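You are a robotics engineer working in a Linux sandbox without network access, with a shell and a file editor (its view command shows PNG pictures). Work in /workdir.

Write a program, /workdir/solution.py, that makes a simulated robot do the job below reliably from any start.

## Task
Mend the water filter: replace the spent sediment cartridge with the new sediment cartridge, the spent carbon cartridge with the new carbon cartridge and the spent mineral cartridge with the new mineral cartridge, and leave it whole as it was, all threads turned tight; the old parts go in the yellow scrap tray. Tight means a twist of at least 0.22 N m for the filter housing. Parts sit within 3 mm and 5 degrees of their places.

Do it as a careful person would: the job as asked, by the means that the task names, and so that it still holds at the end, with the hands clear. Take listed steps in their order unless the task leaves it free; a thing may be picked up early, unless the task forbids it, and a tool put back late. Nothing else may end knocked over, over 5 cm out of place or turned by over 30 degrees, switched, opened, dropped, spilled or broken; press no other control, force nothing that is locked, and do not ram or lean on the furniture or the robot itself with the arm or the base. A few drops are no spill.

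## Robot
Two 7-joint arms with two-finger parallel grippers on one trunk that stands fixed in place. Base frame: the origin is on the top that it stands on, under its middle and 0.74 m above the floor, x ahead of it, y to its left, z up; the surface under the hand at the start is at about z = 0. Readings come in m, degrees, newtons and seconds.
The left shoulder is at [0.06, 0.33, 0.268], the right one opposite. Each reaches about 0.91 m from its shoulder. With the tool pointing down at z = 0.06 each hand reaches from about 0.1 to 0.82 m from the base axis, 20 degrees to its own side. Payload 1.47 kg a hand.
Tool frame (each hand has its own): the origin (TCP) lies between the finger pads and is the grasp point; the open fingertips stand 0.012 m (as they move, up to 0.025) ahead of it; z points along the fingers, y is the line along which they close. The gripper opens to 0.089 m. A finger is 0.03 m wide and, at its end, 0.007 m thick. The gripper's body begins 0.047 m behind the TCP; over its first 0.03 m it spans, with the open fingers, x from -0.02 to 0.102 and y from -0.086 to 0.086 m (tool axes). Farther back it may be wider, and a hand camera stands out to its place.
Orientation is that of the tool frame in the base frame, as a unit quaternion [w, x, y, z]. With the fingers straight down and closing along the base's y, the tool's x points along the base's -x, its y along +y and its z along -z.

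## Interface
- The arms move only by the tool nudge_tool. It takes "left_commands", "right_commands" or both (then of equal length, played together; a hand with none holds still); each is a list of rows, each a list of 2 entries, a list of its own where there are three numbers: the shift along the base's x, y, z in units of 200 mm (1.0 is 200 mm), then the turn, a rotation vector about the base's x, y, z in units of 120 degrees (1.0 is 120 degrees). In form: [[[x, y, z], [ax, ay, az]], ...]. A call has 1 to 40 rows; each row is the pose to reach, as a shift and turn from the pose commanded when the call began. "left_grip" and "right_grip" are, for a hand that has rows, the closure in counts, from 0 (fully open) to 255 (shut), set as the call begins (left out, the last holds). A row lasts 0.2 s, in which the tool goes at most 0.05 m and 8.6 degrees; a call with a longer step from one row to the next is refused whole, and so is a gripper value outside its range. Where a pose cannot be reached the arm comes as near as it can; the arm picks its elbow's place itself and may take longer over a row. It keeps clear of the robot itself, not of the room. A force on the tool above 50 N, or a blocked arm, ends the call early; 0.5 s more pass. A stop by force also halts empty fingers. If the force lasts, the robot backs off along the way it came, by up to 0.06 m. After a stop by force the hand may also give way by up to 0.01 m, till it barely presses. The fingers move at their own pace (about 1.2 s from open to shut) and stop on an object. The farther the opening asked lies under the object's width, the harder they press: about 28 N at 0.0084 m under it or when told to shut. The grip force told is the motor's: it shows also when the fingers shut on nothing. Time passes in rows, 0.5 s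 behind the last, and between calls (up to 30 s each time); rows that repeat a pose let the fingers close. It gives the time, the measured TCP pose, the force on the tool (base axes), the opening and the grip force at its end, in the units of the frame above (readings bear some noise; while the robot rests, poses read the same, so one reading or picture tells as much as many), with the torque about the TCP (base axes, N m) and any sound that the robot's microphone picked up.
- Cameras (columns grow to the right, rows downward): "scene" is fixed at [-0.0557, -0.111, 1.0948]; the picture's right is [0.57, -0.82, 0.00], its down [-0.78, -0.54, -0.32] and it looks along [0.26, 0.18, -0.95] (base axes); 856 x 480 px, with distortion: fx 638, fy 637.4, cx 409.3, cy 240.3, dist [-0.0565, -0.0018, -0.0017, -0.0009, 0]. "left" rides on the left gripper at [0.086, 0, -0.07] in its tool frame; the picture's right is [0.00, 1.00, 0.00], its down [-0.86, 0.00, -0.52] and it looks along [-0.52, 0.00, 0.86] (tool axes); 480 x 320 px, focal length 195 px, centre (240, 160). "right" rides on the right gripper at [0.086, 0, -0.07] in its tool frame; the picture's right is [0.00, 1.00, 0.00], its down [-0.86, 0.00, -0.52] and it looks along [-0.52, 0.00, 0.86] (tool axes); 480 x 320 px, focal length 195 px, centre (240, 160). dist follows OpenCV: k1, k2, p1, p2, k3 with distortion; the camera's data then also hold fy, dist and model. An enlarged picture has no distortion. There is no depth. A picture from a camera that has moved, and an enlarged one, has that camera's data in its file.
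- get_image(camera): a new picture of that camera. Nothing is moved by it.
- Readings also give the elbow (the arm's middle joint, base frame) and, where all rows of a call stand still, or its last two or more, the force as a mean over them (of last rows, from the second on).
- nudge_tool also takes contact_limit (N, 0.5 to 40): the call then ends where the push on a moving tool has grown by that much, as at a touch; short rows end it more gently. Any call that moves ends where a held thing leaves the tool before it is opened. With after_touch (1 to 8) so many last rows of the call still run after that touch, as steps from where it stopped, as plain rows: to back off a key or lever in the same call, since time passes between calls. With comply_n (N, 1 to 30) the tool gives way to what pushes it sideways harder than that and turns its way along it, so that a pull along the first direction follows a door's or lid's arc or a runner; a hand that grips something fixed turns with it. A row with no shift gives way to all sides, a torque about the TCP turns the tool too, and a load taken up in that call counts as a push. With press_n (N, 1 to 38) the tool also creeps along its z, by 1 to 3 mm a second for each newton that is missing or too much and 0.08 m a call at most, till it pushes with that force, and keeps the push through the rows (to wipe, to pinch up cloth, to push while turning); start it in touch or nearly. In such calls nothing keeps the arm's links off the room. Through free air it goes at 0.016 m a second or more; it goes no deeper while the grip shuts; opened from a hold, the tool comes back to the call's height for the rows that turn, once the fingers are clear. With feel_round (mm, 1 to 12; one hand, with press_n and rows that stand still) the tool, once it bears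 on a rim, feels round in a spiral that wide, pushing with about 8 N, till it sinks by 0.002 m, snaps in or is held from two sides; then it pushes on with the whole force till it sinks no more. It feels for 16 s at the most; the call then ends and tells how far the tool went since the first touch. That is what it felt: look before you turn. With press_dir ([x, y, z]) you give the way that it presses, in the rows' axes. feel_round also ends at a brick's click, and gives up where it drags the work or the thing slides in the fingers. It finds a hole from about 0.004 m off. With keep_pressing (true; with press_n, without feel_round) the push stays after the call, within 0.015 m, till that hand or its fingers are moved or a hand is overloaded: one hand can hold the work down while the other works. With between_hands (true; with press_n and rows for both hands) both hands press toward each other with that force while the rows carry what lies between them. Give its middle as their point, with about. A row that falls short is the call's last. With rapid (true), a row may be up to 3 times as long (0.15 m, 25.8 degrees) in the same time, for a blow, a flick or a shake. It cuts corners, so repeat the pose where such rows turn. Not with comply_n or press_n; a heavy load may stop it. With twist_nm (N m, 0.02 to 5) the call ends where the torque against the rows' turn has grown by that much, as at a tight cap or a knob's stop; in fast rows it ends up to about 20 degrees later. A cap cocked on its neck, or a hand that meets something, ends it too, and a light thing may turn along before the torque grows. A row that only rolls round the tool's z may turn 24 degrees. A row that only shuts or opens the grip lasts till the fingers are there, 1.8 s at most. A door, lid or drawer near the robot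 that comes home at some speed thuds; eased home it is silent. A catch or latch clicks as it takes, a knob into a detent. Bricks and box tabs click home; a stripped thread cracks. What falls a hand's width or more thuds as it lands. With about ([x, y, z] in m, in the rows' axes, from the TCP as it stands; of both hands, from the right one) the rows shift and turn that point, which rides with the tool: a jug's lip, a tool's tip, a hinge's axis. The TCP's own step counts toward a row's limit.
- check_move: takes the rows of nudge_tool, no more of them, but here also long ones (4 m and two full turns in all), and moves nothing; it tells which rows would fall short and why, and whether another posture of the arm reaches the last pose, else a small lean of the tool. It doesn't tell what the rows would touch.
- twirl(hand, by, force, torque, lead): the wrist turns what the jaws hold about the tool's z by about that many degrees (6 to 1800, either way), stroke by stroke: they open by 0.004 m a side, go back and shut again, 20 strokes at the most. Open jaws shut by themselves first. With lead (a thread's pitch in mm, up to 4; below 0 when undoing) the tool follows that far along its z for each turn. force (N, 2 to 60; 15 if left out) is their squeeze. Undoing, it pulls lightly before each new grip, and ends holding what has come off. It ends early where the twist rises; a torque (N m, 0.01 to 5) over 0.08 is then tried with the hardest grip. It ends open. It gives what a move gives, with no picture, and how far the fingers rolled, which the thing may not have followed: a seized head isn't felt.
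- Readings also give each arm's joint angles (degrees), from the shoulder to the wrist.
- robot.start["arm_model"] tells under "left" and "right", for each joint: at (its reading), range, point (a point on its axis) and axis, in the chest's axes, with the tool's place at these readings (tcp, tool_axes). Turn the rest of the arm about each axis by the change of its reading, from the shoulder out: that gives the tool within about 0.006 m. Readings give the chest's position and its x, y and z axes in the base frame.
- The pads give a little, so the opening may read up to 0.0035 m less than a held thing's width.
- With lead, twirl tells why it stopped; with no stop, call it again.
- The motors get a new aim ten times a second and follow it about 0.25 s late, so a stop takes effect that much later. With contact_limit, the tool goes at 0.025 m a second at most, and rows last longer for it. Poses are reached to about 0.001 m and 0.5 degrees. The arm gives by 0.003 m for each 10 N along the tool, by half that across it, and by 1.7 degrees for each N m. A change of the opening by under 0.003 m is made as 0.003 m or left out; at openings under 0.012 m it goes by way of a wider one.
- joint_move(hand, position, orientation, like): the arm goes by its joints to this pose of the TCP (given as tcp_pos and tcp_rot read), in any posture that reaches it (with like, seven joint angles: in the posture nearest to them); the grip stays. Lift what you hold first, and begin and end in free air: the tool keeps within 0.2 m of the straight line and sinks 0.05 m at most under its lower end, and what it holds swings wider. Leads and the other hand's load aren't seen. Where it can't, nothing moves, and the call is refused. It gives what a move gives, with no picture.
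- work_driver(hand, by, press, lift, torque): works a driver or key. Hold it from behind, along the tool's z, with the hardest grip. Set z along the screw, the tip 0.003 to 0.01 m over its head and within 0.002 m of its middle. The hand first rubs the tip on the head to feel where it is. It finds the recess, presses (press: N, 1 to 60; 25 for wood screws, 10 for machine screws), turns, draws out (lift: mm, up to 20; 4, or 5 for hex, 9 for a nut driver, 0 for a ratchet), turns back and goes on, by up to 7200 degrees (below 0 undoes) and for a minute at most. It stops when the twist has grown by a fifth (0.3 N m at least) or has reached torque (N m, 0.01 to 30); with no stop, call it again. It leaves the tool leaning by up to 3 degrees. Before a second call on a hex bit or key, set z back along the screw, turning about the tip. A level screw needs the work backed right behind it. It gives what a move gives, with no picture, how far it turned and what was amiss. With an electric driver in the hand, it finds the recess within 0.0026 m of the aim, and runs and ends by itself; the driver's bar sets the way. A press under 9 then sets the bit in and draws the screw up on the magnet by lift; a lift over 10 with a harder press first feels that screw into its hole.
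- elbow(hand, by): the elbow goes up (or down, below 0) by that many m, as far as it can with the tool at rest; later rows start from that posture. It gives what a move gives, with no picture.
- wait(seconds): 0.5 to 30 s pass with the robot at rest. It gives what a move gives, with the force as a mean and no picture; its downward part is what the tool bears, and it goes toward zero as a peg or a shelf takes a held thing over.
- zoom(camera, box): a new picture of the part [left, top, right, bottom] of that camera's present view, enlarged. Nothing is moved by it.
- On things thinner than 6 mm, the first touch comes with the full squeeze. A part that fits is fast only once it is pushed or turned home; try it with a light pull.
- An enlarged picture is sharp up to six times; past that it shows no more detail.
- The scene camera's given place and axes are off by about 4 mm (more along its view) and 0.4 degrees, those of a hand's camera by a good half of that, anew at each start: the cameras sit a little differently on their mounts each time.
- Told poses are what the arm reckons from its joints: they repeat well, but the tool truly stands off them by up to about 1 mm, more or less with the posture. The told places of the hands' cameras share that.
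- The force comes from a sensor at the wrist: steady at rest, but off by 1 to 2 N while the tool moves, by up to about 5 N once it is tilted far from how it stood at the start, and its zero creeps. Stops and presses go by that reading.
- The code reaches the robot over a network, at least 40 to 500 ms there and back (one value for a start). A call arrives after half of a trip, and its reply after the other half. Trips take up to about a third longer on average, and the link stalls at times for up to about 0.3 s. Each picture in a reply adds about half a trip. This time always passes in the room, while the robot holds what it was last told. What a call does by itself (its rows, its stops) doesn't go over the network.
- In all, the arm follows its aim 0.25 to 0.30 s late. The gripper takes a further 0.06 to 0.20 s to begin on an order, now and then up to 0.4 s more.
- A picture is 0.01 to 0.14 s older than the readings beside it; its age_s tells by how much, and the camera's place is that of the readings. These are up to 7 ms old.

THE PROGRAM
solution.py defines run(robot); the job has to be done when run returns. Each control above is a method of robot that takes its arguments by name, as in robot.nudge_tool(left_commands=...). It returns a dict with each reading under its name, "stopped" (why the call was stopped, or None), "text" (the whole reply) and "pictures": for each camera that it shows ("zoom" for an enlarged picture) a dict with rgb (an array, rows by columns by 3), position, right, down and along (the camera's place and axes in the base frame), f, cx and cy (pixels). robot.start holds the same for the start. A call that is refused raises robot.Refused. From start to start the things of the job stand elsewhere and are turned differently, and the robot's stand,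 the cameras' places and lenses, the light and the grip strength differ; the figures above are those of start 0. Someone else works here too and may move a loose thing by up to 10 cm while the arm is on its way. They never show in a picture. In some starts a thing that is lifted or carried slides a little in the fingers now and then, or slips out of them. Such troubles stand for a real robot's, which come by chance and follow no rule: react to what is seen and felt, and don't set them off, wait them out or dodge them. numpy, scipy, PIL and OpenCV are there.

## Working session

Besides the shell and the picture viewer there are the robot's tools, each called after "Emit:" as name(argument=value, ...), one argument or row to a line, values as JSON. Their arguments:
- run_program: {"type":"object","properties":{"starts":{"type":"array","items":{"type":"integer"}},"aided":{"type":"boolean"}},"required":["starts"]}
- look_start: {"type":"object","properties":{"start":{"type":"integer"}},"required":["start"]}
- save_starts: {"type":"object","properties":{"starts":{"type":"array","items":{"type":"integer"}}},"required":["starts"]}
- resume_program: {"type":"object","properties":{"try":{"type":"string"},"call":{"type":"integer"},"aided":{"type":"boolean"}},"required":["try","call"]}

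Start 0 reads:
time_s: 0.0
left_tcp_pos: [0.3662, 0.1388, 0.3642]
left_tcp_rot: [0.0, 0.0, 1.0, 0.0]
left_wrist_force: [0.0, 0.0, 0.0]
left_ft_torque: [0.0, 0.0, 0.0]
left_finger_gap: 0.0889
left_grasp_force: 0.0
left_joint angles: [63.0, -24.9, -23.7, 116.3, -9.8, 86.7, -138.2]
left_elbow: [0.0421, 0.4099, 0.554]
right_tcp_pos: [0.4388, -0.1467, 0.2821]
right_tcp_rot: [0.0, 0.0, 1.0, 0.0]
right_wrist_force: [0.0, 0.0, 0.0]
right_ft_torque: [0.0, 0.0, 0.0]
right_finger_gap: 0.0889
right_grasp_force: 0.0
right_joint angles: [84.7, -19.1, -51.8, 119.3, -15.5, 73.3, -141.0]
right_elbow: [0.095, -0.3991, 0.5561]
chest position: [0.0001, 0.0, 0.2679]
chest axes: [[1.0, 0.0004, 0.0], [-0.0004, 1.0, 0.0], [0.0, 0.0, 1.0]]
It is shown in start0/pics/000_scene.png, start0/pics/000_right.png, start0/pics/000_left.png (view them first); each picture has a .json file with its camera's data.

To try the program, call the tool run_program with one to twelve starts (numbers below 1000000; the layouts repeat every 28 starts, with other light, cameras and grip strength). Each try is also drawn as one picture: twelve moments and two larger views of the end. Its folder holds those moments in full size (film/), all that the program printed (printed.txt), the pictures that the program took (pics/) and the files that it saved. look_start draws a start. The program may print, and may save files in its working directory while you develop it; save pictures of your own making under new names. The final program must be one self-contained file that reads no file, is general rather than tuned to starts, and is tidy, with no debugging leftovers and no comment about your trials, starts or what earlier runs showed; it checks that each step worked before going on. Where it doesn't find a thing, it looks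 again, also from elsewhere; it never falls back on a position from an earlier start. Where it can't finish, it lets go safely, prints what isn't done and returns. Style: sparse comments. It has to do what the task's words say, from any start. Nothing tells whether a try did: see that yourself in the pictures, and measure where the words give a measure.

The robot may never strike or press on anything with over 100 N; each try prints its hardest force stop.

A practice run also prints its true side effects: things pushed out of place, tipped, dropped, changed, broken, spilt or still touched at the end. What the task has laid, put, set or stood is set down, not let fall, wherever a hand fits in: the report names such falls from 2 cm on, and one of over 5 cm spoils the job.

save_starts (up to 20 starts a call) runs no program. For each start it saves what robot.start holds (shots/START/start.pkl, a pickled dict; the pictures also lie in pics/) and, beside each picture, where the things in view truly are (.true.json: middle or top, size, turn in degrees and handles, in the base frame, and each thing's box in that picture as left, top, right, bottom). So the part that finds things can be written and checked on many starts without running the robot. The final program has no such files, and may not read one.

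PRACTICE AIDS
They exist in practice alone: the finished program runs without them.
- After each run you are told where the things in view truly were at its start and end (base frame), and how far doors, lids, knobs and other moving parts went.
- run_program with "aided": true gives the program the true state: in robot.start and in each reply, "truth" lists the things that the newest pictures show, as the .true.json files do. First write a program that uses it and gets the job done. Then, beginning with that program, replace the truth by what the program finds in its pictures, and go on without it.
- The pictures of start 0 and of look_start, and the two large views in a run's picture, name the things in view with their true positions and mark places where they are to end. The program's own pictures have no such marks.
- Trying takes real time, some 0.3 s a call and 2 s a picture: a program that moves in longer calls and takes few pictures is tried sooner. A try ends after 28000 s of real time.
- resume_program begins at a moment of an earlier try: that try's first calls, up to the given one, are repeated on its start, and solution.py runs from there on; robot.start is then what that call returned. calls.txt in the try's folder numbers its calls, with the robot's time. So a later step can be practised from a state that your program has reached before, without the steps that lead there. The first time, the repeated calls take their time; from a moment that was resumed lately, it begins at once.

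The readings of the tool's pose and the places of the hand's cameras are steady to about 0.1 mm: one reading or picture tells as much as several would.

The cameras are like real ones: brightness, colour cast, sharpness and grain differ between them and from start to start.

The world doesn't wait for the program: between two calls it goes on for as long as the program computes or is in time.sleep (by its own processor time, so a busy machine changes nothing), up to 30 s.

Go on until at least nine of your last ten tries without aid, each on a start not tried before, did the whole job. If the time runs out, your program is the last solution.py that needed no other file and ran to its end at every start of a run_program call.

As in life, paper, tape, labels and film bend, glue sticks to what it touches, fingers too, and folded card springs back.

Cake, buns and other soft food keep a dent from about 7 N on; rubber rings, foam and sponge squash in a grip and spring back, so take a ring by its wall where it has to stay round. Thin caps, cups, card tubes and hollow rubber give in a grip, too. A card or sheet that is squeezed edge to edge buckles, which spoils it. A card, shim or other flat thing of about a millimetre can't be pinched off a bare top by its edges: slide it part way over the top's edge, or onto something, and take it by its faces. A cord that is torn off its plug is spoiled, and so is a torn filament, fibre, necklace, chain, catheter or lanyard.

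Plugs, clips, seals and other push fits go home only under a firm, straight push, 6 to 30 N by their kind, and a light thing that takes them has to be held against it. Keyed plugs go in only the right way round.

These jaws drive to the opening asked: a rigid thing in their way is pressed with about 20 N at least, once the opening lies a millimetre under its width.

```bash
cd /workdir; ls -laR . | head -50; cat start0/pics/*.json; nproc; free -g
```

```text
.:
total 16
drwxr-xr-x  4 agent agent 4096 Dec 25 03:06 .
drwxr-xr-x 22 root  root  4096 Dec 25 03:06 ..
drwxr-xr-x  2 agent agent 4096 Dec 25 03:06 pics
drwxr-xr-x  3 agent agent 4096 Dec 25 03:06 start0

./pics:
total 8
drwxr-xr-x 2 agent agent 4096 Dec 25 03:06 .
drwxr-xr-x 4 agent agent 4096 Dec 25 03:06 ..

./start0:
total 12
drwxr-xr-x 3 agent agent 4096 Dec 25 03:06 .
drwxr-xr-x 4 agent agent 4096 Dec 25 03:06 ..
drwxr-xr-x 2 agent agent 4096 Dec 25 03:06 pics

./start0/pics:
total 1156
drwxr-xr-x 2 agent agent   4096 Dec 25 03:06 .
drwxr-xr-x 3 agent agent   4096 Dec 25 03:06 ..
-rw-r--r-- 1 agent agent    195 Jan  1  1970 000_left.json
-rw-r--r-- 1 agent agent 235964 Jan  1  1970 000_left.png
-rw-r--r-- 1 agent agent    195 Jan  1  1970 000_right.json
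-rw-r--r-- 1 agent agent 271850 Jan  1  1970 000_right.png
-rw-r--r-- 1 agent agent    280 Jan  1  1970 000_scene.json
-rw-r--r-- 1 agent agent 649739 Jan  1  1970 000_scene.png
{"position": [0.2808, 0.1384, 0.4343], "right": [-0.0011, 1.0, -0.0003], "down": [0.8558, 0.001, 0.5173], "along": [0.5173, 0.0003, -0.8558], "f": 194.6, "cx": 240.0, "cy": 160.0, "age_s": 0.057}{"position": [0.3536, -0.1475, 0.3523], "right": [-0.001, 1.0, 0.0006], "down": [0.8559, 0.0005, 0.5172], "along": [0.5172, 0.0011, -0.8559], "f": 194.6, "cx": 240.0, "cy": 160.0, "age_s": 0.023}{"position": [-0.0557, -0.111, 1.0948], "right": [0.5748, -0.8183, 0.0], "down": [-0.7753, -0.5446, -0.3198], "along": [0.2617, 0.1838, -0.9475], "f": 638.0, "cx": 409.3, "cy": 240.3, "fy": 637.4, "dist": [-0.0565, -0.0018, -0.0017, -0.0009, 0], "model": "radial", "age_s": 0.047}2
               total        used        free      shared  buff/cache   available
Mem:               3           0           3           0           0           3
Swap:              0           0           0
```

View /workdir/start0/pics/000_scene.png

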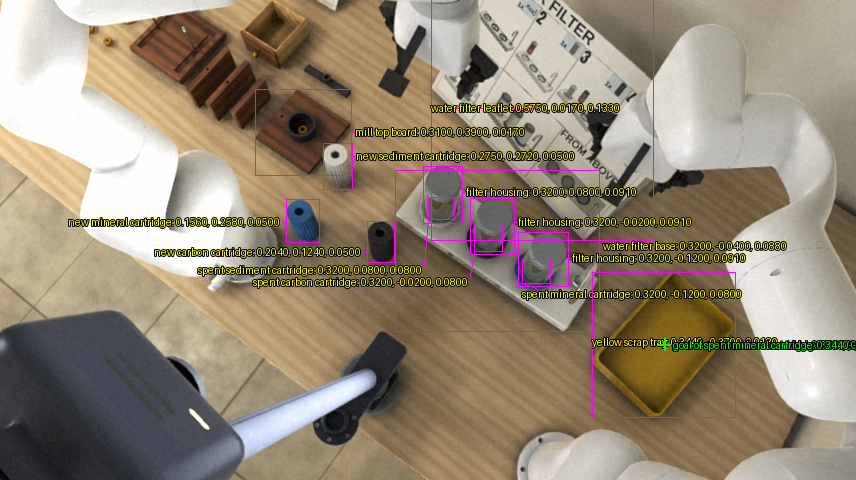

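View /workdir/start0/pics/000_right.png

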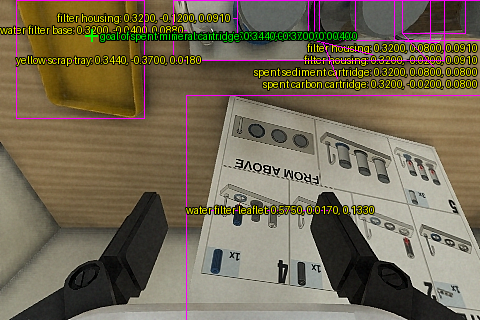

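View /workdir/start0/pics/000_left.png

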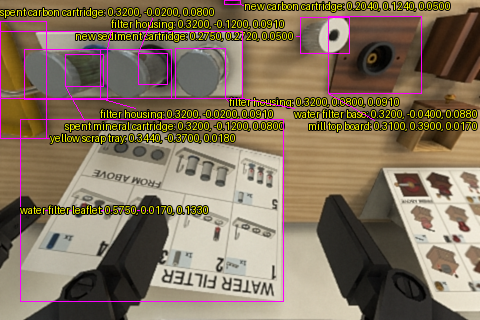

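Emit:
save_starts(
  starts=[0,1,2,3,4,5,6,7,8,9,10,11,12,13],
)

```text
shots/0: start.pkl, pics/000_scene.true.json, pics/000_right.true.json, pics/000_left.true.json
shots/1: start.pkl, pics/000_scene.true.json, pics/000_right.true.json, pics/000_left.true.json
shots/2: start.pkl, pics/000_scene.true.json, pics/000_right.true.json, pics/000_left.true.json
shots/3: start.pkl, pics/000_scene.true.json, pics/000_right.true.json, pics/000_left.true.json
shots/4: start.pkl, pics/000_scene.true.json, pics/000_right.true.json, pics/000_left.true.json
shots/5: start.pkl, pics/000_scene.true.json, pics/000_right.true.json, pics/000_left.true.json
shots/6: start.pkl, pics/000_scene.true.json, pics/000_right.true.json, pics/000_left.true.json
shots/7: start.pkl, pics/000_scene.true.json, pics/000_right.true.json, pics/000_left.true.json
shots/8: start.pkl, pics/000_scene.true.json, pics/000_right.true.json, pics/000_left.true.json
shots/9: start.pkl, pics/000_scene.true.json, pics/000_right.true.json, pics/000_left.true.json
shots/10: start.pkl, pics/000_scene.true.json, pics/000_right.true.json, pics/000_left.true.json
shots/11: start.pkl, pics/000_scene.true.json, pics/000_right.true.json, pics/000_left.true.json
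shots/12: start.pkl, pics/000_scene.true.json, pics/000_right.true.json, pics/000_left.true.json
shots/13: start.pkl, pics/000_scene.true.json, pics/000_right.true.json, pics/000_left.true.json
```

Emit:
save_starts(
  starts=[14,15,16,17,18,19,20,21,22,23,24,25,26,27],
)

```text
shots/14: start.pkl, pics/000_scene.true.json, pics/000_right.true.json, pics/000_left.true.json
shots/15: start.pkl, pics/000_scene.true.json, pics/000_right.true.json, pics/000_left.true.json
shots/16: start.pkl, pics/000_scene.true.json, pics/000_right.true.json, pics/000_left.true.json
shots/17: start.pkl, pics/000_scene.true.json, pics/000_right.true.json, pics/000_left.true.json
shots/18: start.pkl, pics/000_scene.true.json, pics/000_right.true.json, pics/000_left.true.json
shots/19: start.pkl, pics/000_scene.true.json, pics/000_right.true.json, pics/000_left.true.json
shots/20: start.pkl, pics/000_scene.true.json, pics/000_right.true.json, pics/000_left.true.json
shots/21: start.pkl, pics/000_scene.true.json, pics/000_right.true.json, pics/000_left.true.json
shots/22: start.pkl, pics/000_scene.true.json, pics/000_right.true.json, pics/000_left.true.json
shots/23: start.pkl, pics/000_scene.true.json, pics/000_right.true.json, pics/000_left.true.json
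shots/24: start.pkl, pics/000_scene.true.json, pics/000_right.true.json, pics/000_left.true.json
shots/25: start.pkl, pics/000_scene.true.json, pics/000_right.true.json, pics/000_left.true.json
shots/26: start.pkl, pics/000_scene.true.json, pics/000_right.true.json, pics/000_left.true.json
shots/27: start.pkl, pics/000_scene.true.json, pics/000_right.true.json, pics/000_left.true.json
```

```bash
cd /workdir; ls shots/0 shots/0/pics; cat shots/0/pics/000_scene.true.json; python3 -c "
import pickle
d=pickle.load(open('shots/0/start.pkl','rb'))
for k,v in d.items():
    if k!='pictures': print(k,':',v)
for k,v in d['pictures'].items(): print(k,{a:(b if a!='rgb' else b.shape) for a,b in v.items()})
"; python3 --version; pip list 2>/dev/null
```

```text
shots/0:
pics
start.pkl

shots/0/pics:
000_left.json
000_left.png
000_left.true.json
000_right.json
000_right.png
000_right.true.json
000_scene.json
000_scene.png
000_scene.true.json
{"time_s": 0.0, "things": [{"name": "new sediment cartridge", "centre": [0.275, 0.272, 0.05], "size": [0.043, 0.041, 0.1], "yaw": 168.0, "tilt": 0, "foot_top_z": [0.0, 0.1], "box": [323, 143, 352, 189]}, {"name": "new carbon cartridge", "centre": [0.204, 0.124, 0.05], "size": [0.043, 0.041, 0.1], "yaw": 22.0, "tilt": 0, "foot_top_z": [0.0, 0.1], "box": [367, 221, 394, 262]}, {"name": "new mineral cartridge", "centre": [0.156, 0.258, 0.05], "size": [0.043, 0.041, 0.1], "yaw": -35.0, "tilt": 0, "foot_top_z": [0.0, 0.1], "box": [286, 199, 319, 242]}, {"name": "filter housing", "centre": [0.32, 0.08, 0.091], "size": [0.058, 0.058, 0.122], "yaw": -90.0, "tilt": 0, "foot_top_z": [0.03, 0.152], "box": [423, 166, 462, 223]}, {"name": "filter housing", "centre": [0.32, -0.02, 0.091], "size": [0.058, 0.058, 0.122], "yaw": -90.0, "tilt": 0, "foot_top_z":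 [0.03, 0.152], "box": [470, 198, 514, 254]}, {"name": "filter housing", "centre": [0.32, -0.12, 0.091], "size": [0.058, 0.058, 0.122], "yaw": -90.0, "tilt": 0, "foot_top_z": [0.03, 0.152], "box": [518, 232, 568, 286]}, {"name": "spent sediment cartridge", "centre": [0.32, 0.08, 0.08], "size": [0.043, 0.041, 0.1], "yaw": -90.0, "tilt": 0, "foot_top_z": [0.03, 0.13], "box": [428, 197, 454, 219]}, {"name": "spent carbon cartridge", "centre": [0.32, -0.02, 0.08], "size": [0.043, 0.041, 0.1], "yaw": -90.0, "tilt": 0, "foot_top_z": [0.03, 0.13], "box": [474, 225, 502, 251]}, {"name": "spent mineral cartridge", "centre": [0.32, -0.12, 0.08], "size": [0.043, 0.041, 0.1], "yaw": -90.0, "tilt": 0, "foot_top_z": [0.03, 0.13], "box": [522, 259, 550, 283]}, {"name": "yellow scrap tray", "top": [0.344, -0.37, 0.004], "size": [0.134, 0.214], "yaw": -100.0}, {"name": "water filter leaflet", "centre": [0.575, 0.017, 0.133], "size": [0.42, 0.193, 0.265], "yaw": -104.0, "tilt": 0, "foot_top_z": [0.0, 0.265], "box": [431, -20, 653, 240]}, {"name": "water filter base", "centre": [0.32, -0.04, 0.088], "size": [0.36, 0.11, 0.176], "yaw": -90.0, "tilt": 0, "foot_top_z": [0.0, 0.177], "box": [395, 170, 599, 331]}, {"name": "yellow scrap tray", "centre": [0.344, -0.37, 0.018], "size": [0.14, 0.22, 0.035], "yaw": -100.0, "tilt": 0, "foot_top_z": [0.0, 0.035], "box": [592, 272, 735, 417]}, {"name": "mill top board", "centre": [0.31, 0.39, 0.017], "size": [0.13, 0.13, 0.034], "yaw": -90.0, "tilt": 0, "foot_top_z": [0.0, 0.034], "box": [255, 89, 351, 175]}]}stopped : None
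text : time_s: 0.0
left_tcp_pos: [0.3662, 0.1388, 0.3642]
left_tcp_rot: [0.0, 0.0, 1.0, 0.0]
left_wrist_force: [0.0, 0.0, 0.0]
left_ft_torque: [0.0, 0.0, 0.0]
left_finger_gap: 0.0889
left_grasp_force: 0.0
left_joint angles: [63.0, -24.9, -23.7, 116.3, -9.8, 86.7, -138.2]
left_elbow: [0.0421, 0.4099, 0.554]
right_tcp_pos: [0.4388, -0.1467, 0.2821]
right_tcp_rot: [0.0, 0.0, 1.0, 0.0]
right_wrist_force: [0.0, 0.0, 0.0]
right_ft_torque: [0.0, 0.0, 0.0]
right_finger_gap: 0.0889
right_grasp_force: 0.0
right_joint angles: [84.7, -19.1, -51.8, 119.3, -15.5, 73.3, -141.0]
right_elbow: [0.095, -0.3991, 0.5561]
chest position: [0.0001, 0.0, 0.2679]
chest axes: [[1.0, 0.0004, 0.0], [-0.0004, 1.0, 0.0], [0.0, 0.0, 1.0]]
time_s : 0.0
left_tcp_pos : [0.3662, 0.1388, 0.3642]
left_tcp_rot : [0.0, 0.0, 1.0, 0.0]
left_wrist_force : [0.0, 0.0, 0.0]
left_ft_torque : [0.0, 0.0, 0.0]
left_finger_gap : 0.0889
left_grasp_force : 0.0
left_joint angles : [63.0, -24.9, -23.7, 116.3, -9.8, 86.7, -138.2]
left_elbow : [0.0421, 0.4099, 0.554]
right_tcp_pos : [0.4388, -0.1467, 0.2821]
right_tcp_rot : [0.0, 0.0, 1.0, 0.0]
right_wrist_force : [0.0, 0.0, 0.0]
right_ft_torque : [0.0, 0.0, 0.0]
right_finger_gap : 0.0889
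right_grasp_force : 0.0
right_joint angles : [84.7, -19.1, -51.8, 119.3, -15.5, 73.3, -141.0]
right_elbow : [0.095, -0.3991, 0.5561]
chest position : [0.0001, 0.0, 0.2679]
chest axes : [[1.0, 0.0004, 0.0], [-0.0004, 1.0, 0.0], [0.0, 0.0, 1.0]]
arm_model : {'left': {'at': [62.96, -24.85, -23.71, 116.26, -9.75, 86.75, -138.18], 'range': [[-175.0, 175.0], [-116.0, 118.0], [-175.0, 175.0], [-3.0, 181.0], [-175.0, 175.0], [-95.0, 178.0], [-175.0, 175.0]], 'point': [[0.06, 0.33, 0.0], [0.06, 0.33, 0.0], [0.004, 0.4397, 0.2659], [0.0426, 0.4104, 0.2861], [0.3095, 0.1895, 0.3431], [0.3095, 0.1895, 0.3431], [0.3663, 0.1388, 0.2461]], 'axis': [[0.0, 0.0, -1.0], [0.8907, 0.4546, 0.0], [0.1911, -0.3744, -0.9074], [0.6497, 0.7412, -0.169], [-0.7444, 0.6654, 0.0563], [0.6664, 0.7456, 0.0002], [-0.0004, 0.0002, 1.0]], 'slides': [False, False, False, False, False, False, False], 'tcp': [0.3663, 0.1388, 0.0963], 'tool_axes': [[-1.0, -0.0005, -0.0004], [-0.0005, 1.0, -0.0002], [0.0004, -0.0002, -1.0]]}, 'right': {'at': [84.65, -19.09, -51.79, 119.33, -15.55, 73.32, -141.02], 'range': [[-175.0, 175.0], [-116.0, 118.0], [-175.0, 175.0], [-3.0, 181.0], [-175.0, 175.0], [-95.0, 178.0], [-175.0, 175.0]], 'point': [[0.06, -0.33, 0.0], [0.06, -0.33, 0.0], [0.0511, -0.4254, 0.2769], [0.095, -0.3987, 0.2875], [0.3797, -0.1948, 0.2609], [0.3797, -0.1948, 0.2609], [0.4388, -0.147, 0.1639]], 'axis': [[0.0, 0.0, 1.0], [-0.9957, 0.0932, 0.0], [-0.0305, -0.3256, 0.945], [-0.5466, 0.797, 0.2569], [0.7445, 0.603, -0.2866], [-0.6294, 0.7771, 0.0001], [0.0003, 0.0004, -1.0]], 'slides': [False, False, False, False, False, False, False], 'tcp': [0.4388, -0.1469, 0.0142], 'tool_axes': [[-1.0, -0.0005, -0.0003], [-0.0005, 1.0, 0.0004], [0.0003, 0.0004, -1.0]]}}
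scene {'position': array([-0.0557, -0.111 ,  1.0948]), 'right': array([ 0.5748, -0.8183,  0.    ]), 'down': array([-0.7753, -0.5446, -0.3198]), 'along': array([ 0.2617,  0.1838, -0.9475]), 'f': 638.0, 'cx': 409.3, 'cy': 240.3, 'fy': 637.4, 'dist': array([-0.0565, -0.0018, -0.0017, -0.0009,  0.    ]), 'model': 'radial', 'age_s': 0.047, 'rgb': (480, 856, 3)}
right {'position': array([ 0.3536, -0.1475,  0.3523]), 'right': array([-1.e-03,  1.e+00,  6.e-04]), 'down': array([8.559e-01, 5.000e-04, 5.172e-01]), 'along': array([ 0.5172,  0.0011, -0.8559]), 'f': 194.6, 'cx': 240.0, 'cy': 160.0, 'age_s': 0.023, 'rgb': (320, 480, 3)}
left {'position': array([0.2808, 0.1384, 0.4343]), 'right': array([-1.1e-03,  1.0e+00, -3.0e-04]), 'down': array([0.8558, 0.001 , 0.5173]), 'along': array([ 5.173e-01,  3.000e-04, -8.558e-01]), 'f': 194.6, 'cx': 240.0, 'cy': 160.0, 'age_s': 0.057, 'rgb': (320, 480, 3)}
Python 3.13.15
```

```bash
cd /workdir; python3 -c "
import json,pickle
import numpy as np
for s in range(28):
    t=json.load(open(f'shots/{s}/pics/000_scene.true.json'))['things']
    d=pickle.load(open(f'shots/{s}/start.pkl','rb'))
    print('---',s,d['left_tcp_pos'],d['right_tcp_pos'],d['chest position'],d['pictures']['scene']['position'])
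    for x in t:
        if 'centre' in x: print('   ',x['name'],x['centre'],x['size'],x['yaw'],x['tilt'])
" > layouts.txt; head -150 layouts.txt
python3 -c "
from PIL import Image
for k in range(0,28,4):
    im=Image.new('RGB',(856*2,960))
    for i in range(4):
        im.paste(Image.open(f'shots/{k+i}/pics/000_scene.png'),((i%2)*856,(i//2)*480))
    im.save(f'pics/m{k}.png')
"
```

```text
--- 0 [0.3662, 0.1388, 0.3642] [0.4388, -0.1467, 0.2821] [0.0001, 0.0, 0.2679] [-0.0557 -0.111   1.0948]
    new sediment cartridge [0.275, 0.272, 0.05] [0.043, 0.041, 0.1] 168.0 0
    new carbon cartridge [0.204, 0.124, 0.05] [0.043, 0.041, 0.1] 22.0 0
    new mineral cartridge [0.156, 0.258, 0.05] [0.043, 0.041, 0.1] -35.0 0
    filter housing [0.32, 0.08, 0.091] [0.058, 0.058, 0.122] -90.0 0
    filter housing [0.32, -0.02, 0.091] [0.058, 0.058, 0.122] -90.0 0
    filter housing [0.32, -0.12, 0.091] [0.058, 0.058, 0.122] -90.0 0
    spent sediment cartridge [0.32, 0.08, 0.08] [0.043, 0.041, 0.1] -90.0 0
    spent carbon cartridge [0.32, -0.02, 0.08] [0.043, 0.041, 0.1] -90.0 0
    spent mineral cartridge [0.32, -0.12, 0.08] [0.043, 0.041, 0.1] -90.0 0
    water filter leaflet [0.575, 0.017, 0.133] [0.42, 0.193, 0.265] -104.0 0
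    water filter base [0.32, -0.04, 0.088] [0.36, 0.11, 0.176] -90.0 0
    yellow scrap tray [0.344, -0.37, 0.018] [0.14, 0.22, 0.035] -100.0 0
    mill top board [0.31, 0.39, 0.017] [0.13, 0.13, 0.034] -90.0 0
--- 1 [0.3799, 0.3938, 0.3762] [0.3905, 0.0288, 0.3039] [-0.0001, 0.0, 0.2678] [-0.0794 -0.1623  1.0702]
    new sediment cartridge [0.246, 0.369, 0.05] [0.043, 0.041, 0.1] -92.0 0
    new carbon cartridge [0.318, 0.338, 0.05] [0.043, 0.041, 0.1] -86.0 0
    new mineral cartridge [0.076, 0.128, 0.05] [0.043, 0.041, 0.1] 125.0 0
    filter housing [0.22, 0.23, 0.091] [0.058, 0.058, 0.122] -90.0 0
    filter housing [0.22, 0.13, 0.091] [0.058, 0.058, 0.122] -90.0 0
    filter housing [0.22, 0.03, 0.091] [0.058, 0.058, 0.122] -90.0 0
    spent sediment cartridge [0.22, 0.23, 0.08] [0.043, 0.041, 0.1] -90.0 0
    spent carbon cartridge [0.22, 0.13, 0.08] [0.043, 0.041, 0.1] -90.0 0
    spent mineral cartridge [0.22, 0.03, 0.08] [0.043, 0.041, 0.1] -90.0 0
    water filter leaflet [0.517, 0.22, 0.133] [0.42, 0.193, 0.265] -81.0 0
    water filter base [0.22, 0.11, 0.088] [0.36, 0.11, 0.176] -90.0 0
    yellow scrap tray [0.303, -0.212, 0.018] [0.14, 0.22, 0.035] -82.0 0
    spindle bridge [0.325, 0.57, 0.01] [0.106, 0.018, 0.019] -90.0 0
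    mill top board [0.21, 0.54, 0.017] [0.13, 0.13, 0.034] -90.0 0
--- 2 [0.4628, -0.0006, 0.3763] [0.397, -0.4699, 0.2928] [0.0001, 0.0001, 0.268] [-0.1109 -0.0358  0.7845]
    new sediment cartridge [0.325, -0.009, 0.05] [0.043, 0.041, 0.1] 114.0 0
    new carbon cartridge [0.139, 0.017, 0.05] [0.043, 0.041, 0.1] -46.0 0
    new mineral cartridge [0.193, -0.315, 0.05] [0.043, 0.041, 0.1] -34.0 0
    filter housing [0.32, -0.12, 0.091] [0.058, 0.058, 0.122] -90.0 0
    filter housing [0.32, -0.22, 0.091] [0.058, 0.058, 0.122] -90.0 0
    filter housing [0.32, -0.32, 0.091] [0.058, 0.058, 0.122] -90.0 0
    spent sediment cartridge [0.32, -0.12, 0.08] [0.043, 0.041, 0.1] -90.0 0
    spent carbon cartridge [0.32, -0.22, 0.08] [0.043, 0.041, 0.1] -90.0 0
    spent mineral cartridge [0.32, -0.32, 0.08] [0.043, 0.041, 0.1] -90.0 0
    yellow scrap tray [0.244, -0.517, 0.018] [0.14, 0.22, 0.035] -88.0 0
    water filter base [0.32, -0.24, 0.088] [0.36, 0.11, 0.176] -90.0 0
    water filter leaflet [0.632, -0.237, 0.133] [0.42, 0.193, 0.265] -84.0 0
    spindle bridge [0.425, 0.22, 0.01] [0.106, 0.018, 0.019] -90.0 0
    mill top board [0.31, 0.19, 0.017] [0.13, 0.13, 0.034] -90.0 0
--- 3 [0.3878, -0.0524, 0.3224] [0.3577, -0.5315, 0.3361] [-0.0, -0.0002, 0.268] [-0.1074 -0.0464  0.7935]
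    new sediment cartridge [0.12, 0.028, 0.05] [0.043, 0.041, 0.1] 39.0 0
    new carbon cartridge [0.389, 0.081, 0.05] [0.043, 0.041, 0.1] 89.0 0
    new mineral cartridge [0.394, -0.013, 0.05] [0.043, 0.041, 0.1] -168.0 0
    filter housing [0.32, -0.12, 0.091] [0.058, 0.058, 0.122] -90.0 0
    filter housing [0.32, -0.22, 0.091] [0.058, 0.058, 0.122] -90.0 0
    filter housing [0.32, -0.32, 0.091] [0.058, 0.058, 0.122] -90.0 0
    spent sediment cartridge [0.32, -0.12, 0.08] [0.043, 0.041, 0.1] -90.0 0
    spent carbon cartridge [0.32, -0.22, 0.08] [0.043, 0.041, 0.1] -90.0 0
    spent mineral cartridge [0.32, -0.32, 0.08] [0.043, 0.041, 0.1] -90.0 0
    water filter leaflet [0.58, -0.167, 0.133] [0.42, 0.193, 0.265] -91.0 0
    yellow scrap tray [0.209, -0.525, 0.018] [0.14, 0.22, 0.035] -82.0 0
    water filter base [0.32, -0.24, 0.088] [0.36, 0.11, 0.176] -90.0 0
    mill top board [0.31, 0.19, 0.017] [0.13, 0.13, 0.034] -90.0 0
    spindle bridge [0.425, 0.22, 0.01] [0.106, 0.018, 0.019] -90.0 0
--- 4 [0.3587, 0.2924, 0.3453] [0.5256, -0.0575, 0.3427] [0.0001, 0.0001, 0.2679] [0.008 0.174 1.052]
    new sediment cartridge [0.207, 0.341, 0.05] [0.043, 0.041, 0.1] 113.0 0
    new carbon cartridge [0.197, 0.119, 0.05] [0.043, 0.041, 0.1] 22.0 0
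    new mineral cartridge [0.435, 0.165, 0.05] [0.043, 0.041, 0.1] 138.0 0
    filter housing [0.32, 0.18, 0.091] [0.058, 0.058, 0.122] -90.0 0
    filter housing [0.32, 0.08, 0.091] [0.058, 0.058, 0.122] -90.0 0
    filter housing [0.32, -0.02, 0.091] [0.058, 0.058, 0.122] -90.0 0
    spent sediment cartridge [0.32, 0.18, 0.08] [0.043, 0.041, 0.1] -90.0 0
    spent carbon cartridge [0.32, 0.08, 0.08] [0.043, 0.041, 0.1] -90.0 0
    spent mineral cartridge [0.32, -0.02, 0.08] [0.043, 0.041, 0.1] -90.0 0
    water filter leaflet [0.601, -0.036, 0.133] [0.42, 0.193, 0.265] -90.0 0
    mill top board [0.31, 0.49, 0.017] [0.13, 0.13, 0.034] -90.0 0
    water filter base [0.32, 0.06, 0.088] [0.36, 0.11, 0.176] -90.0 0
    yellow scrap tray [0.371, -0.242, 0.018] [0.14, 0.22, 0.035] -83.0 0
    spindle bridge [0.425, 0.52, 0.01] [0.106, 0.018, 0.019] -90.0 0
    mill back wall [0.29, 0.595, 0.031] [0.089, 0.012, 0.062] 0.0 0
--- 5 [0.3829, 0.0828, 0.3669] [0.3703, -0.2775, 0.3247] [0.0001, -0.0002, 0.268] [-0.0749 -0.4129  1.0302]
    new sediment cartridge [0.195, -0.093, 0.05] [0.043, 0.041, 0.1] -136.0 0
    new carbon cartridge [0.419, 0.112, 0.05] [0.043, 0.041, 0.1] -177.0 0
    new mineral cartridge [0.025, 0.115, 0.05] [0.043, 0.041, 0.1] -10.0 0
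    filter housing [0.32, 0.08, 0.091] [0.058, 0.058, 0.122] -90.0 0
    filter housing [0.32, -0.02, 0.091] [0.058, 0.058, 0.122] -90.0 0
    filter housing [0.32, -0.12, 0.091] [0.058, 0.058, 0.122] -90.0 0
    spent sediment cartridge [0.32, 0.08, 0.08] [0.043, 0.041, 0.1] -90.0 0
    spent carbon cartridge [0.32, -0.02, 0.08] [0.043, 0.041, 0.1] -90.0 0
    spent mineral cartridge [0.32, -0.12, 0.08] [0.043, 0.041, 0.1] -90.0 0
    yellow scrap tray [0.343, -0.353, 0.018] [0.14, 0.22, 0.035] -112.0 0
    water filter base [0.32, -0.04, 0.088] [0.36, 0.11, 0.176] -90.0 0
    water filter leaflet [0.62, -0.062, 0.133] [0.42, 0.193, 0.265] -81.0 0
--- 6 [0.3554, 0.1651, 0.3317] [0.3476, -0.1809, 0.3615] [0.0002, 0.0001, 0.2679] [0.0289 0.2249 1.0169]
    new sediment cartridge [0.155, 0.241, 0.05] [0.043, 0.041, 0.1] 95.0 0
    new carbon cartridge [0.44, 0.023, 0.05] [0.043, 0.041, 0.1] 89.0 0
    new mineral cartridge [0.381, 0.191, 0.05] [0.043, 0.041, 0.1] 27.0 0
    filter housing [0.32, 0.08, 0.091] [0.058, 0.058, 0.122] -90.0 0
    filter housing [0.32, -0.02, 0.091] [0.058, 0.058, 0.122] -90.0 0
    filter housing [0.32, -0.12, 0.091] [0.058, 0.058, 0.122] -90.0 0
    spent sediment cartridge [0.32, 0.08, 0.08] [0.043, 0.041, 0.1] -90.0 0
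    spent carbon cartridge [0.32, -0.02, 0.08] [0.043, 0.041, 0.1] -90.0 0
    spent mineral cartridge [0.32, -0.12, 0.08] [0.043, 0.041, 0.1] -90.0 0
    water filter base [0.32, -0.04, 0.088] [0.36, 0.11, 0.176] -90.0 0
    yellow scrap tray [0.28, -0.351, 0.018] [0.14, 0.22, 0.035] -80.0 0
    mill top board [0.31, 0.39, 0.017] [0.13, 0.13, 0.034] -90.0 0
    water filter leaflet [0.639, -0.092, 0.133] [0.42, 0.193, 0.265] -87.0 0
    spindle bridge [0.425, 0.42, 0.01] [0.106, 0.018, 0.019] -90.0 0
--- 7 [0.3175, -0.0383, 0.3817] [0.392, -0.5067, 0.2983] [0.0, -0.0, 0.2681] [-0.1025 -0.0382  0.7922]
    new sediment cartridge [0.213, -0.186, 0.05] [0.043, 0.041, 0.1] -153.0 0
    new carbon cartridge [0.423, -0.292, 0.05] [0.043, 0.041, 0.1] -104.0 0
    new mineral cartridge [0.417, -0.151, 0.05] [0.043, 0.041, 0.1] 70.0 0
    filter housing [0.32, -0.12, 0.091] [0.058, 0.058, 0.122] -90.0 0
    filter housing [0.32, -0.22, 0.091] [0.058, 0.058, 0.122] -90.0 0
    filter housing [0.32, -0.32, 0.091] [0.058, 0.058, 0.122] -90.0 0
    spent sediment cartridge [0.32, -0.12, 0.08] [0.043, 0.041, 0.1] -90.0 0
    spent carbon cartridge [0.32, -0.22, 0.08] [0.043, 0.041, 0.1] -90.0 0
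    spent mineral cartridge [0.32, -0.32, 0.08] [0.043, 0.041, 0.1] -90.0 0
    water filter leaflet [0.58, -0.303, 0.133] [0.42, 0.193, 0.265] -84.0 0
    yellow scrap tray [0.195, -0.541, 0.018] [0.14, 0.22, 0.035] -72.0 0
    water filter base [0.32, -0.24, 0.088] [0.36, 0.11, 0.176] -90.0 0
    mill top board [0.31, 0.19, 0.017] [0.13, 0.13, 0.034] -90.0 0
--- 8 [0.4039, 0.226, 0.3186] [0.3779, -0.1024, 0.2916] [0.0, -0.0, 0.2681] [0.0216 0.2522 1.0282]
    new sediment cartridge [0.2, 0.032, 0.05] [0.043, 0.041, 0.1] -115.0 0
    new carbon cartridge [0.272, 0.341, 0.05] [0.043, 0.041, 0.1] -84.0 0
    new mineral cartridge [0.428, 0.278, 0.05] [0.043, 0.041, 0.1] -103.0 0
    filter housing [0.32, 0.18, 0.091] [0.058, 0.058, 0.122] -90.0 0
    filter housing [0.32, 0.08, 0.091] [0.058, 0.058, 0.122] -90.0 0
    filter housing [0.32, -0.02, 0.091] [0.058, 0.058, 0.122] -90.0 0
    spent sediment cartridge [0.32, 0.18, 0.08] [0.043, 0.041, 0.1] -90.0 0
    spent carbon cartridge [0.32, 0.08, 0.08] [0.043, 0.041, 0.1] -90.0 0
    spent mineral cartridge [0.32, -0.02, 0.08] [0.043, 0.041, 0.1] -90.0 0
    water filter base [0.32, 0.06, 0.088] [0.36, 0.11, 0.176] -90.0 0
    yellow scrap tray [0.321, -0.248, 0.018] [0.14, 0.22, 0.035] -68.0 0
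    water filter leaflet [0.602, 0.067, 0.133] [0.42, 0.193, 0.265] -96.0 0
    mill top board [0.31, 0.49, 0.017] [0.13, 0.13, 0.034] -90.0 0
    spindle bridge [0.425, 0.52, 0.01] [0.106, 0.018, 0.019] -90.0 0
--- 9 [0.3192, -0.0292, 0.3758] [0.4022, -0.4584, 0.3667] [-0.0, -0.0001, 0.2682] [-0.1202 -0.0567  0.7925]
    new sediment cartridge [0.195, 0.051, 0.05] [0.043, 0.041, 0.1] -117.0 0
    new carbon cartridge [0.138, -0.115, 0.05] [0.043, 0.041, 0.1] 139.0 0
    new mineral cartridge [0.272, 0.006, 0.05] [0.043, 0.041, 0.1] 118.0 0
    filter housing [0.32, -0.12, 0.091] [0.058, 0.058, 0.122] -90.0 0
    filter housing [0.32, -0.22, 0.091] [0.058, 0.058, 0.122] -90.0 0
    filter housing [0.32, -0.32, 0.091] [0.058, 0.058, 0.122] -90.0 0
    spent sediment cartridge [0.32, -0.12, 0.08] [0.043, 0.041, 0.1] -90.0 0
    spent carbon cartridge [0.32, -0.22, 0.08] [0.043, 0.041, 0.1] -90.0 0
    spent mineral cartridge [0.32, -0.32, 0.08] [0.043, 0.041, 0.1] -90.0 0
    water filter leaflet [0.568, -0.355, 0.133] [0.42, 0.193, 0.265] -93.0 0
    yellow scrap tray [0.233, -0.534, 0.018] [0.14, 0.22, 0.035] -102.0 0
    water filter base [0.32, -0.24, 0.088] [0.36, 0.11, 0.176] -90.0 0
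    mill top board [0.31, 0.19, 0.017] [0.13, 0.13, 0.034] -90.0 0
--- 10 [0.4721, 0.1325, 0.2799] [0.3179, -0.229, 0.3768] [-0.0, 0.0, 0.2682] [0.0897 0.0099 1.0438]
    new sediment cartridge [0.38, 0.195, 0.05] [0.043, 0.041, 0.1] -42.0 0
    new carbon cartridge [0.15, 0.209, 0.05] [0.043, 0.041, 0.1] 64.0 0
    new mineral cartridge [0.159, -0.097, 0.05] [0.043, 0.041, 0.1] -97.0 0
```

View /workdir/pics/m0.png

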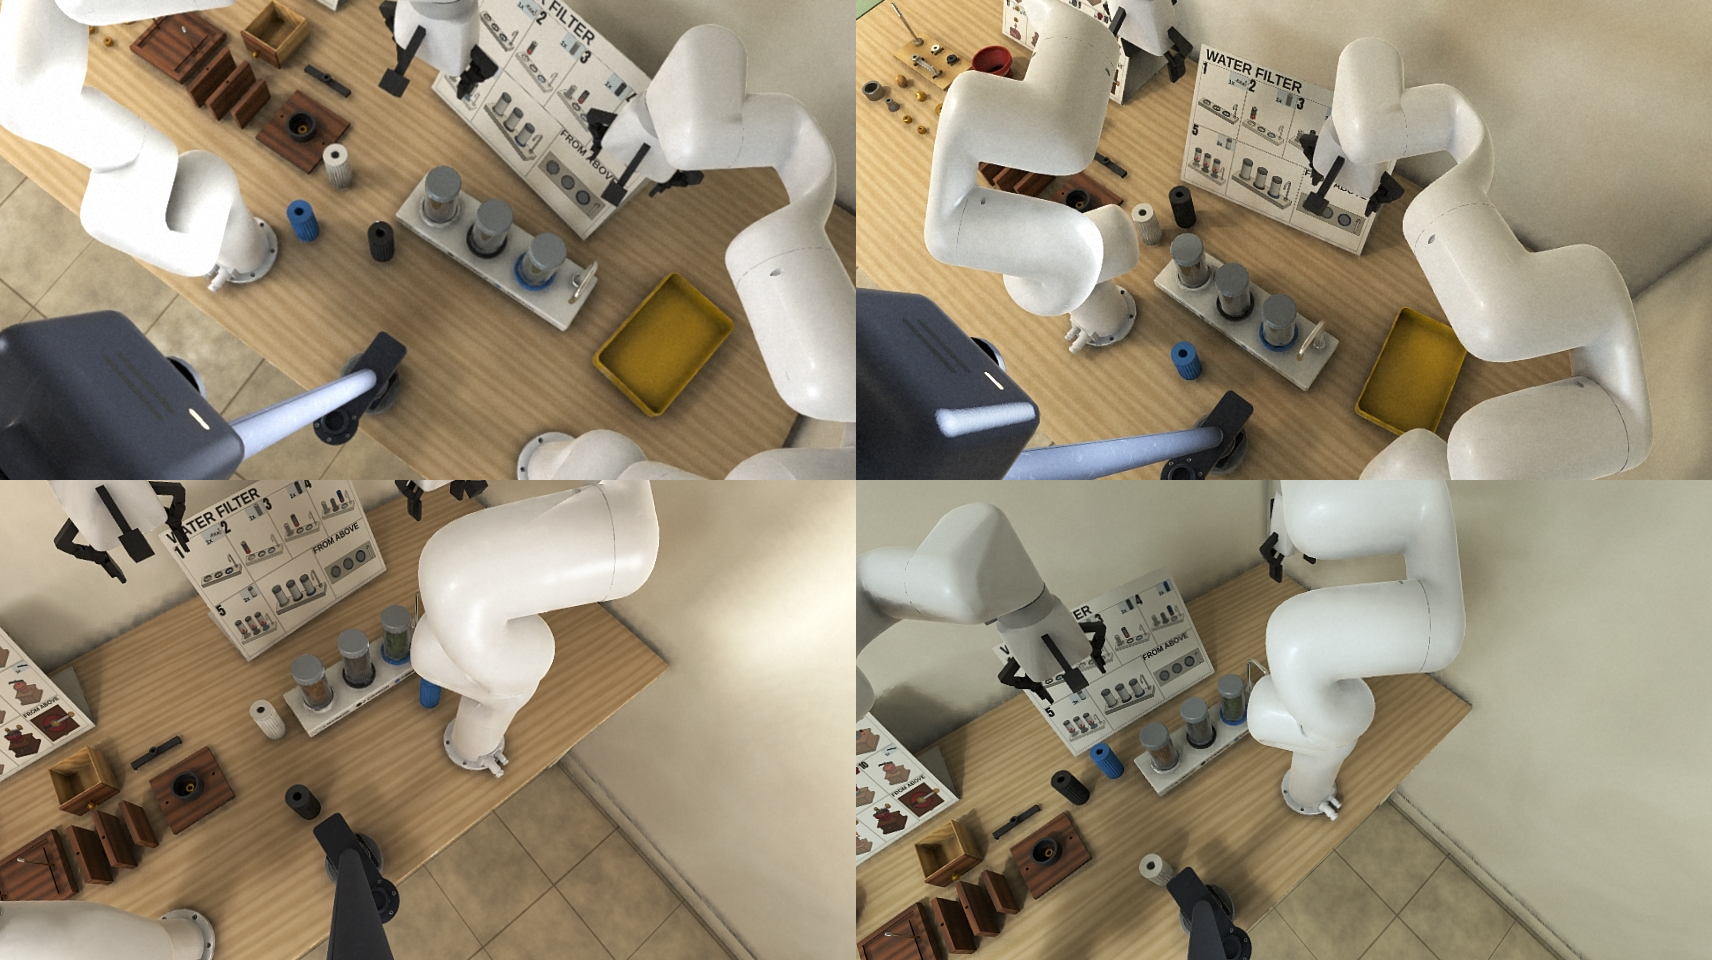

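```bash
cd /workdir; python3 -c "
import json,pickle
import numpy as np
for s in range(28):
    t=[]
    for c in ['scene','left','right']:
        t+=json.load(open(f'shots/{s}/pics/000_{c}.true.json'))['things']
    d=pickle.load(open(f'shots/{s}/start.pkl','rb'))
    g={}
    for x in t:
        if 'centre' in x: g[x['name']]=x
    f=lambda n: (str(g[n]['centre'][:2])+(' %d'%g[n]['yaw'] if 'cartr' not in n else '')) if n in g else None
    print(s,'base',f('water filter base'),'S',f('new sediment cartridge'),'C',f('new carbon cartridge'),'M',f('new mineral cartridge'),'tray',f('yellow scrap tray'),'leaf',f('water filter leaflet'))
    print('      ',[n for n in g if not any(k in n for k in ['cartr','filter','tray'])])
"
```

```text
0 base [0.32, -0.04] -90 S [0.275, 0.272] C [0.204, 0.124] M [0.156, 0.258] tray [0.344, -0.37] -100 leaf [0.575, 0.017] -104
       ['mill top board']
1 base [0.22, 0.11] -90 S [0.246, 0.369] C [0.318, 0.338] M [0.076, 0.128] tray [0.303, -0.212] -82 leaf [0.517, 0.22] -81
       ['spindle bridge', 'mill top board']
2 base [0.32, -0.24] -90 S [0.325, -0.009] C [0.139, 0.017] M [0.193, -0.315] tray [0.244, -0.517] -88 leaf [0.632, -0.237] -84
       ['spindle bridge', 'mill top board']
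3 base [0.32, -0.24] -90 S [0.12, 0.028] C [0.389, 0.081] M [0.394, -0.013] tray [0.209, -0.525] -82 leaf [0.58, -0.167] -91
       ['mill top board', 'spindle bridge']
4 base [0.32, 0.06] -90 S [0.207, 0.341] C [0.197, 0.119] M [0.435, 0.165] tray [0.371, -0.242] -83 leaf [0.601, -0.036] -90
       ['mill top board', 'spindle bridge', 'mill back wall']
5 base [0.32, -0.04] -90 S [0.195, -0.093] C [0.419, 0.112] M [0.025, 0.115] tray [0.343, -0.353] -112 leaf [0.62, -0.062] -81
       []
6 base [0.32, -0.04] -90 S [0.155, 0.241] C [0.44, 0.023] M [0.381, 0.191] tray [0.28, -0.351] -80 leaf [0.639, -0.092] -87
       ['mill top board', 'spindle bridge']
7 base [0.32, -0.24] -90 S [0.213, -0.186] C [0.423, -0.292] M [0.417, -0.151] tray [0.195, -0.541] -72 leaf [0.58, -0.303] -84
       ['mill top board']
8 base [0.32, 0.06] -90 S [0.2, 0.032] C [0.272, 0.341] M [0.428, 0.278] tray [0.321, -0.248] -68 leaf [0.602, 0.067] -96
       ['mill top board', 'spindle bridge']
9 base [0.32, -0.24] -90 S [0.195, 0.051] C [0.138, -0.115] M [0.272, 0.006] tray [0.233, -0.534] -102 leaf [0.568, -0.355] -93
       ['mill top board']
10 base [0.32, -0.04] -90 S [0.38, 0.195] C [0.15, 0.209] M [0.159, -0.097] tray [0.296, -0.346] -93 leaf [0.622, -0.126] -94
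       ['spindle bridge', 'mill top board']
11 base [0.32, -0.24] -90 S [0.143, -0.089] C [0.211, -0.244] M [0.331, 0.024] tray [0.26, -0.534] -86 leaf [0.608, -0.264] -76
       ['mill top board']
12 base [0.32, -0.04] -90 S [0.122, 0.135] C [0.279, 0.268] M [0.497, 0.202] tray [0.259, -0.369] -91 leaf [0.555, -0.067] -83
       ['mill top board', 'spindle bridge']
13 base [0.27, 0.11] -90 S [0.26, 0.373] C [0.159, 0.13] M [0.443, 0.351] tray None leaf [0.548, 0.038] -86
       ['spindle bridge', 'mill top board', 'mill back wall', 'grounds drawer']
14 base [0.32, 0.11] -90 S [0.446, 0.224] C [0.202, 0.162] M [0.401, 0.358] tray [0.272, -0.196] -79 leaf [0.635, 0.079] -84
       ['mill top board', 'spindle bridge', 'mill back wall']
15 base [0.32, 0.06] -90 S [0.414, 0.092] C [0.203, 0.3] M [0.201, 0.138] tray [0.299, -0.241] -106 leaf [0.591, 0.113] -80
       []
16 base [0.32, -0.14] -90 S [0.317, 0.167] C [0.115, -0.012] M [0.549, 0.09] tray [0.25, -0.443] -104 leaf [0.613, -0.198] -87
       ['mill top board', 'spindle bridge', 'mill back wall']
17 base [0.32, -0.04] -90 S [0.429, 0.021] C [0.248, 0.184] M [0.171, -0.04] tray [0.405, -0.336] -97 leaf [0.587, 0.058] -90
       ['mill top board', 'spindle bridge']
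18 base [0.32, -0.04] -90 S [0.157, -0.062] C [0.105, 0.166] M [0.375, 0.253] tray [0.305, -0.347] -112 leaf [0.568, -0.021] -86
       ['spindle bridge', 'mill top board', 'mill back wall']
19 base [0.32, 0.06] -90 S [0.171, 0.142] C [0.356, 0.341] M [0.461, 0.388] tray [0.305, -0.237] -102 leaf [0.626, 0.027] -96
       ['mill top board', 'spindle bridge', 'mill back wall']
20 base [0.32, 0.06] -90 S [0.274, 0.34] C [0.176, 0.115] M [0.399, 0.362] tray [0.281, -0.272] -69 leaf [0.648, 0.105] -86
       ['spindle bridge', 'mill top board', 'mill back wall']
21 base [0.32, 0.06] -90 S [0.154, 0.115] C [0.36, 0.366] M [0.168, 0.258] tray [0.325, -0.228] -89 leaf [0.63, 0.008] -89
       ['mill top board', 'spindle bridge', 'mill back wall']
22 base [0.27, 0.11] -90 S [0.076, 0.197] C [0.38, 0.155] M [0.22, 0.408] tray [0.251, -0.207] -108 leaf [0.56, 0.25] -81
       ['mill top board', 'spindle bridge', 'mill back wall']
23 base [0.32, -0.04] -90 S [0.143, 0.129] C [0.068, 0.174] M [0.389, 0.216] tray [0.282, -0.333] -93 leaf [0.631, 0.001] -85
       ['mill top board', 'spindle bridge']
24 base [0.32, -0.14] -90 S [0.481, 0.04] C [0.446, -0.173] M [0.191, 0.034] tray [0.257, -0.442] -83 leaf [0.639, -0.034] -93
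       []
25 base [0.32, -0.24] -90 S [0.311, 0.0] C [0.172, -0.184] M [0.471, -0.178] tray [0.241, -0.564] -115 leaf [0.64, -0.135] -85
       ['mill top board', 'spindle bridge']
26 base [0.32, 0.06] -90 S [0.238, 0.306] C [0.128, 0.166] M [0.353, 0.311] tray [0.27, -0.255] -67 leaf [0.622, 0.057] -78
       ['mill top board', 'spindle bridge']
27 base [0.32, -0.24] -90 S [0.12, -0.095] C [0.286, -0.017] M [0.295, 0.073] tray [0.216, -0.545] -97 leaf [0.601, -0.236] -74
       ['spindle bridge', 'mill top board']
```

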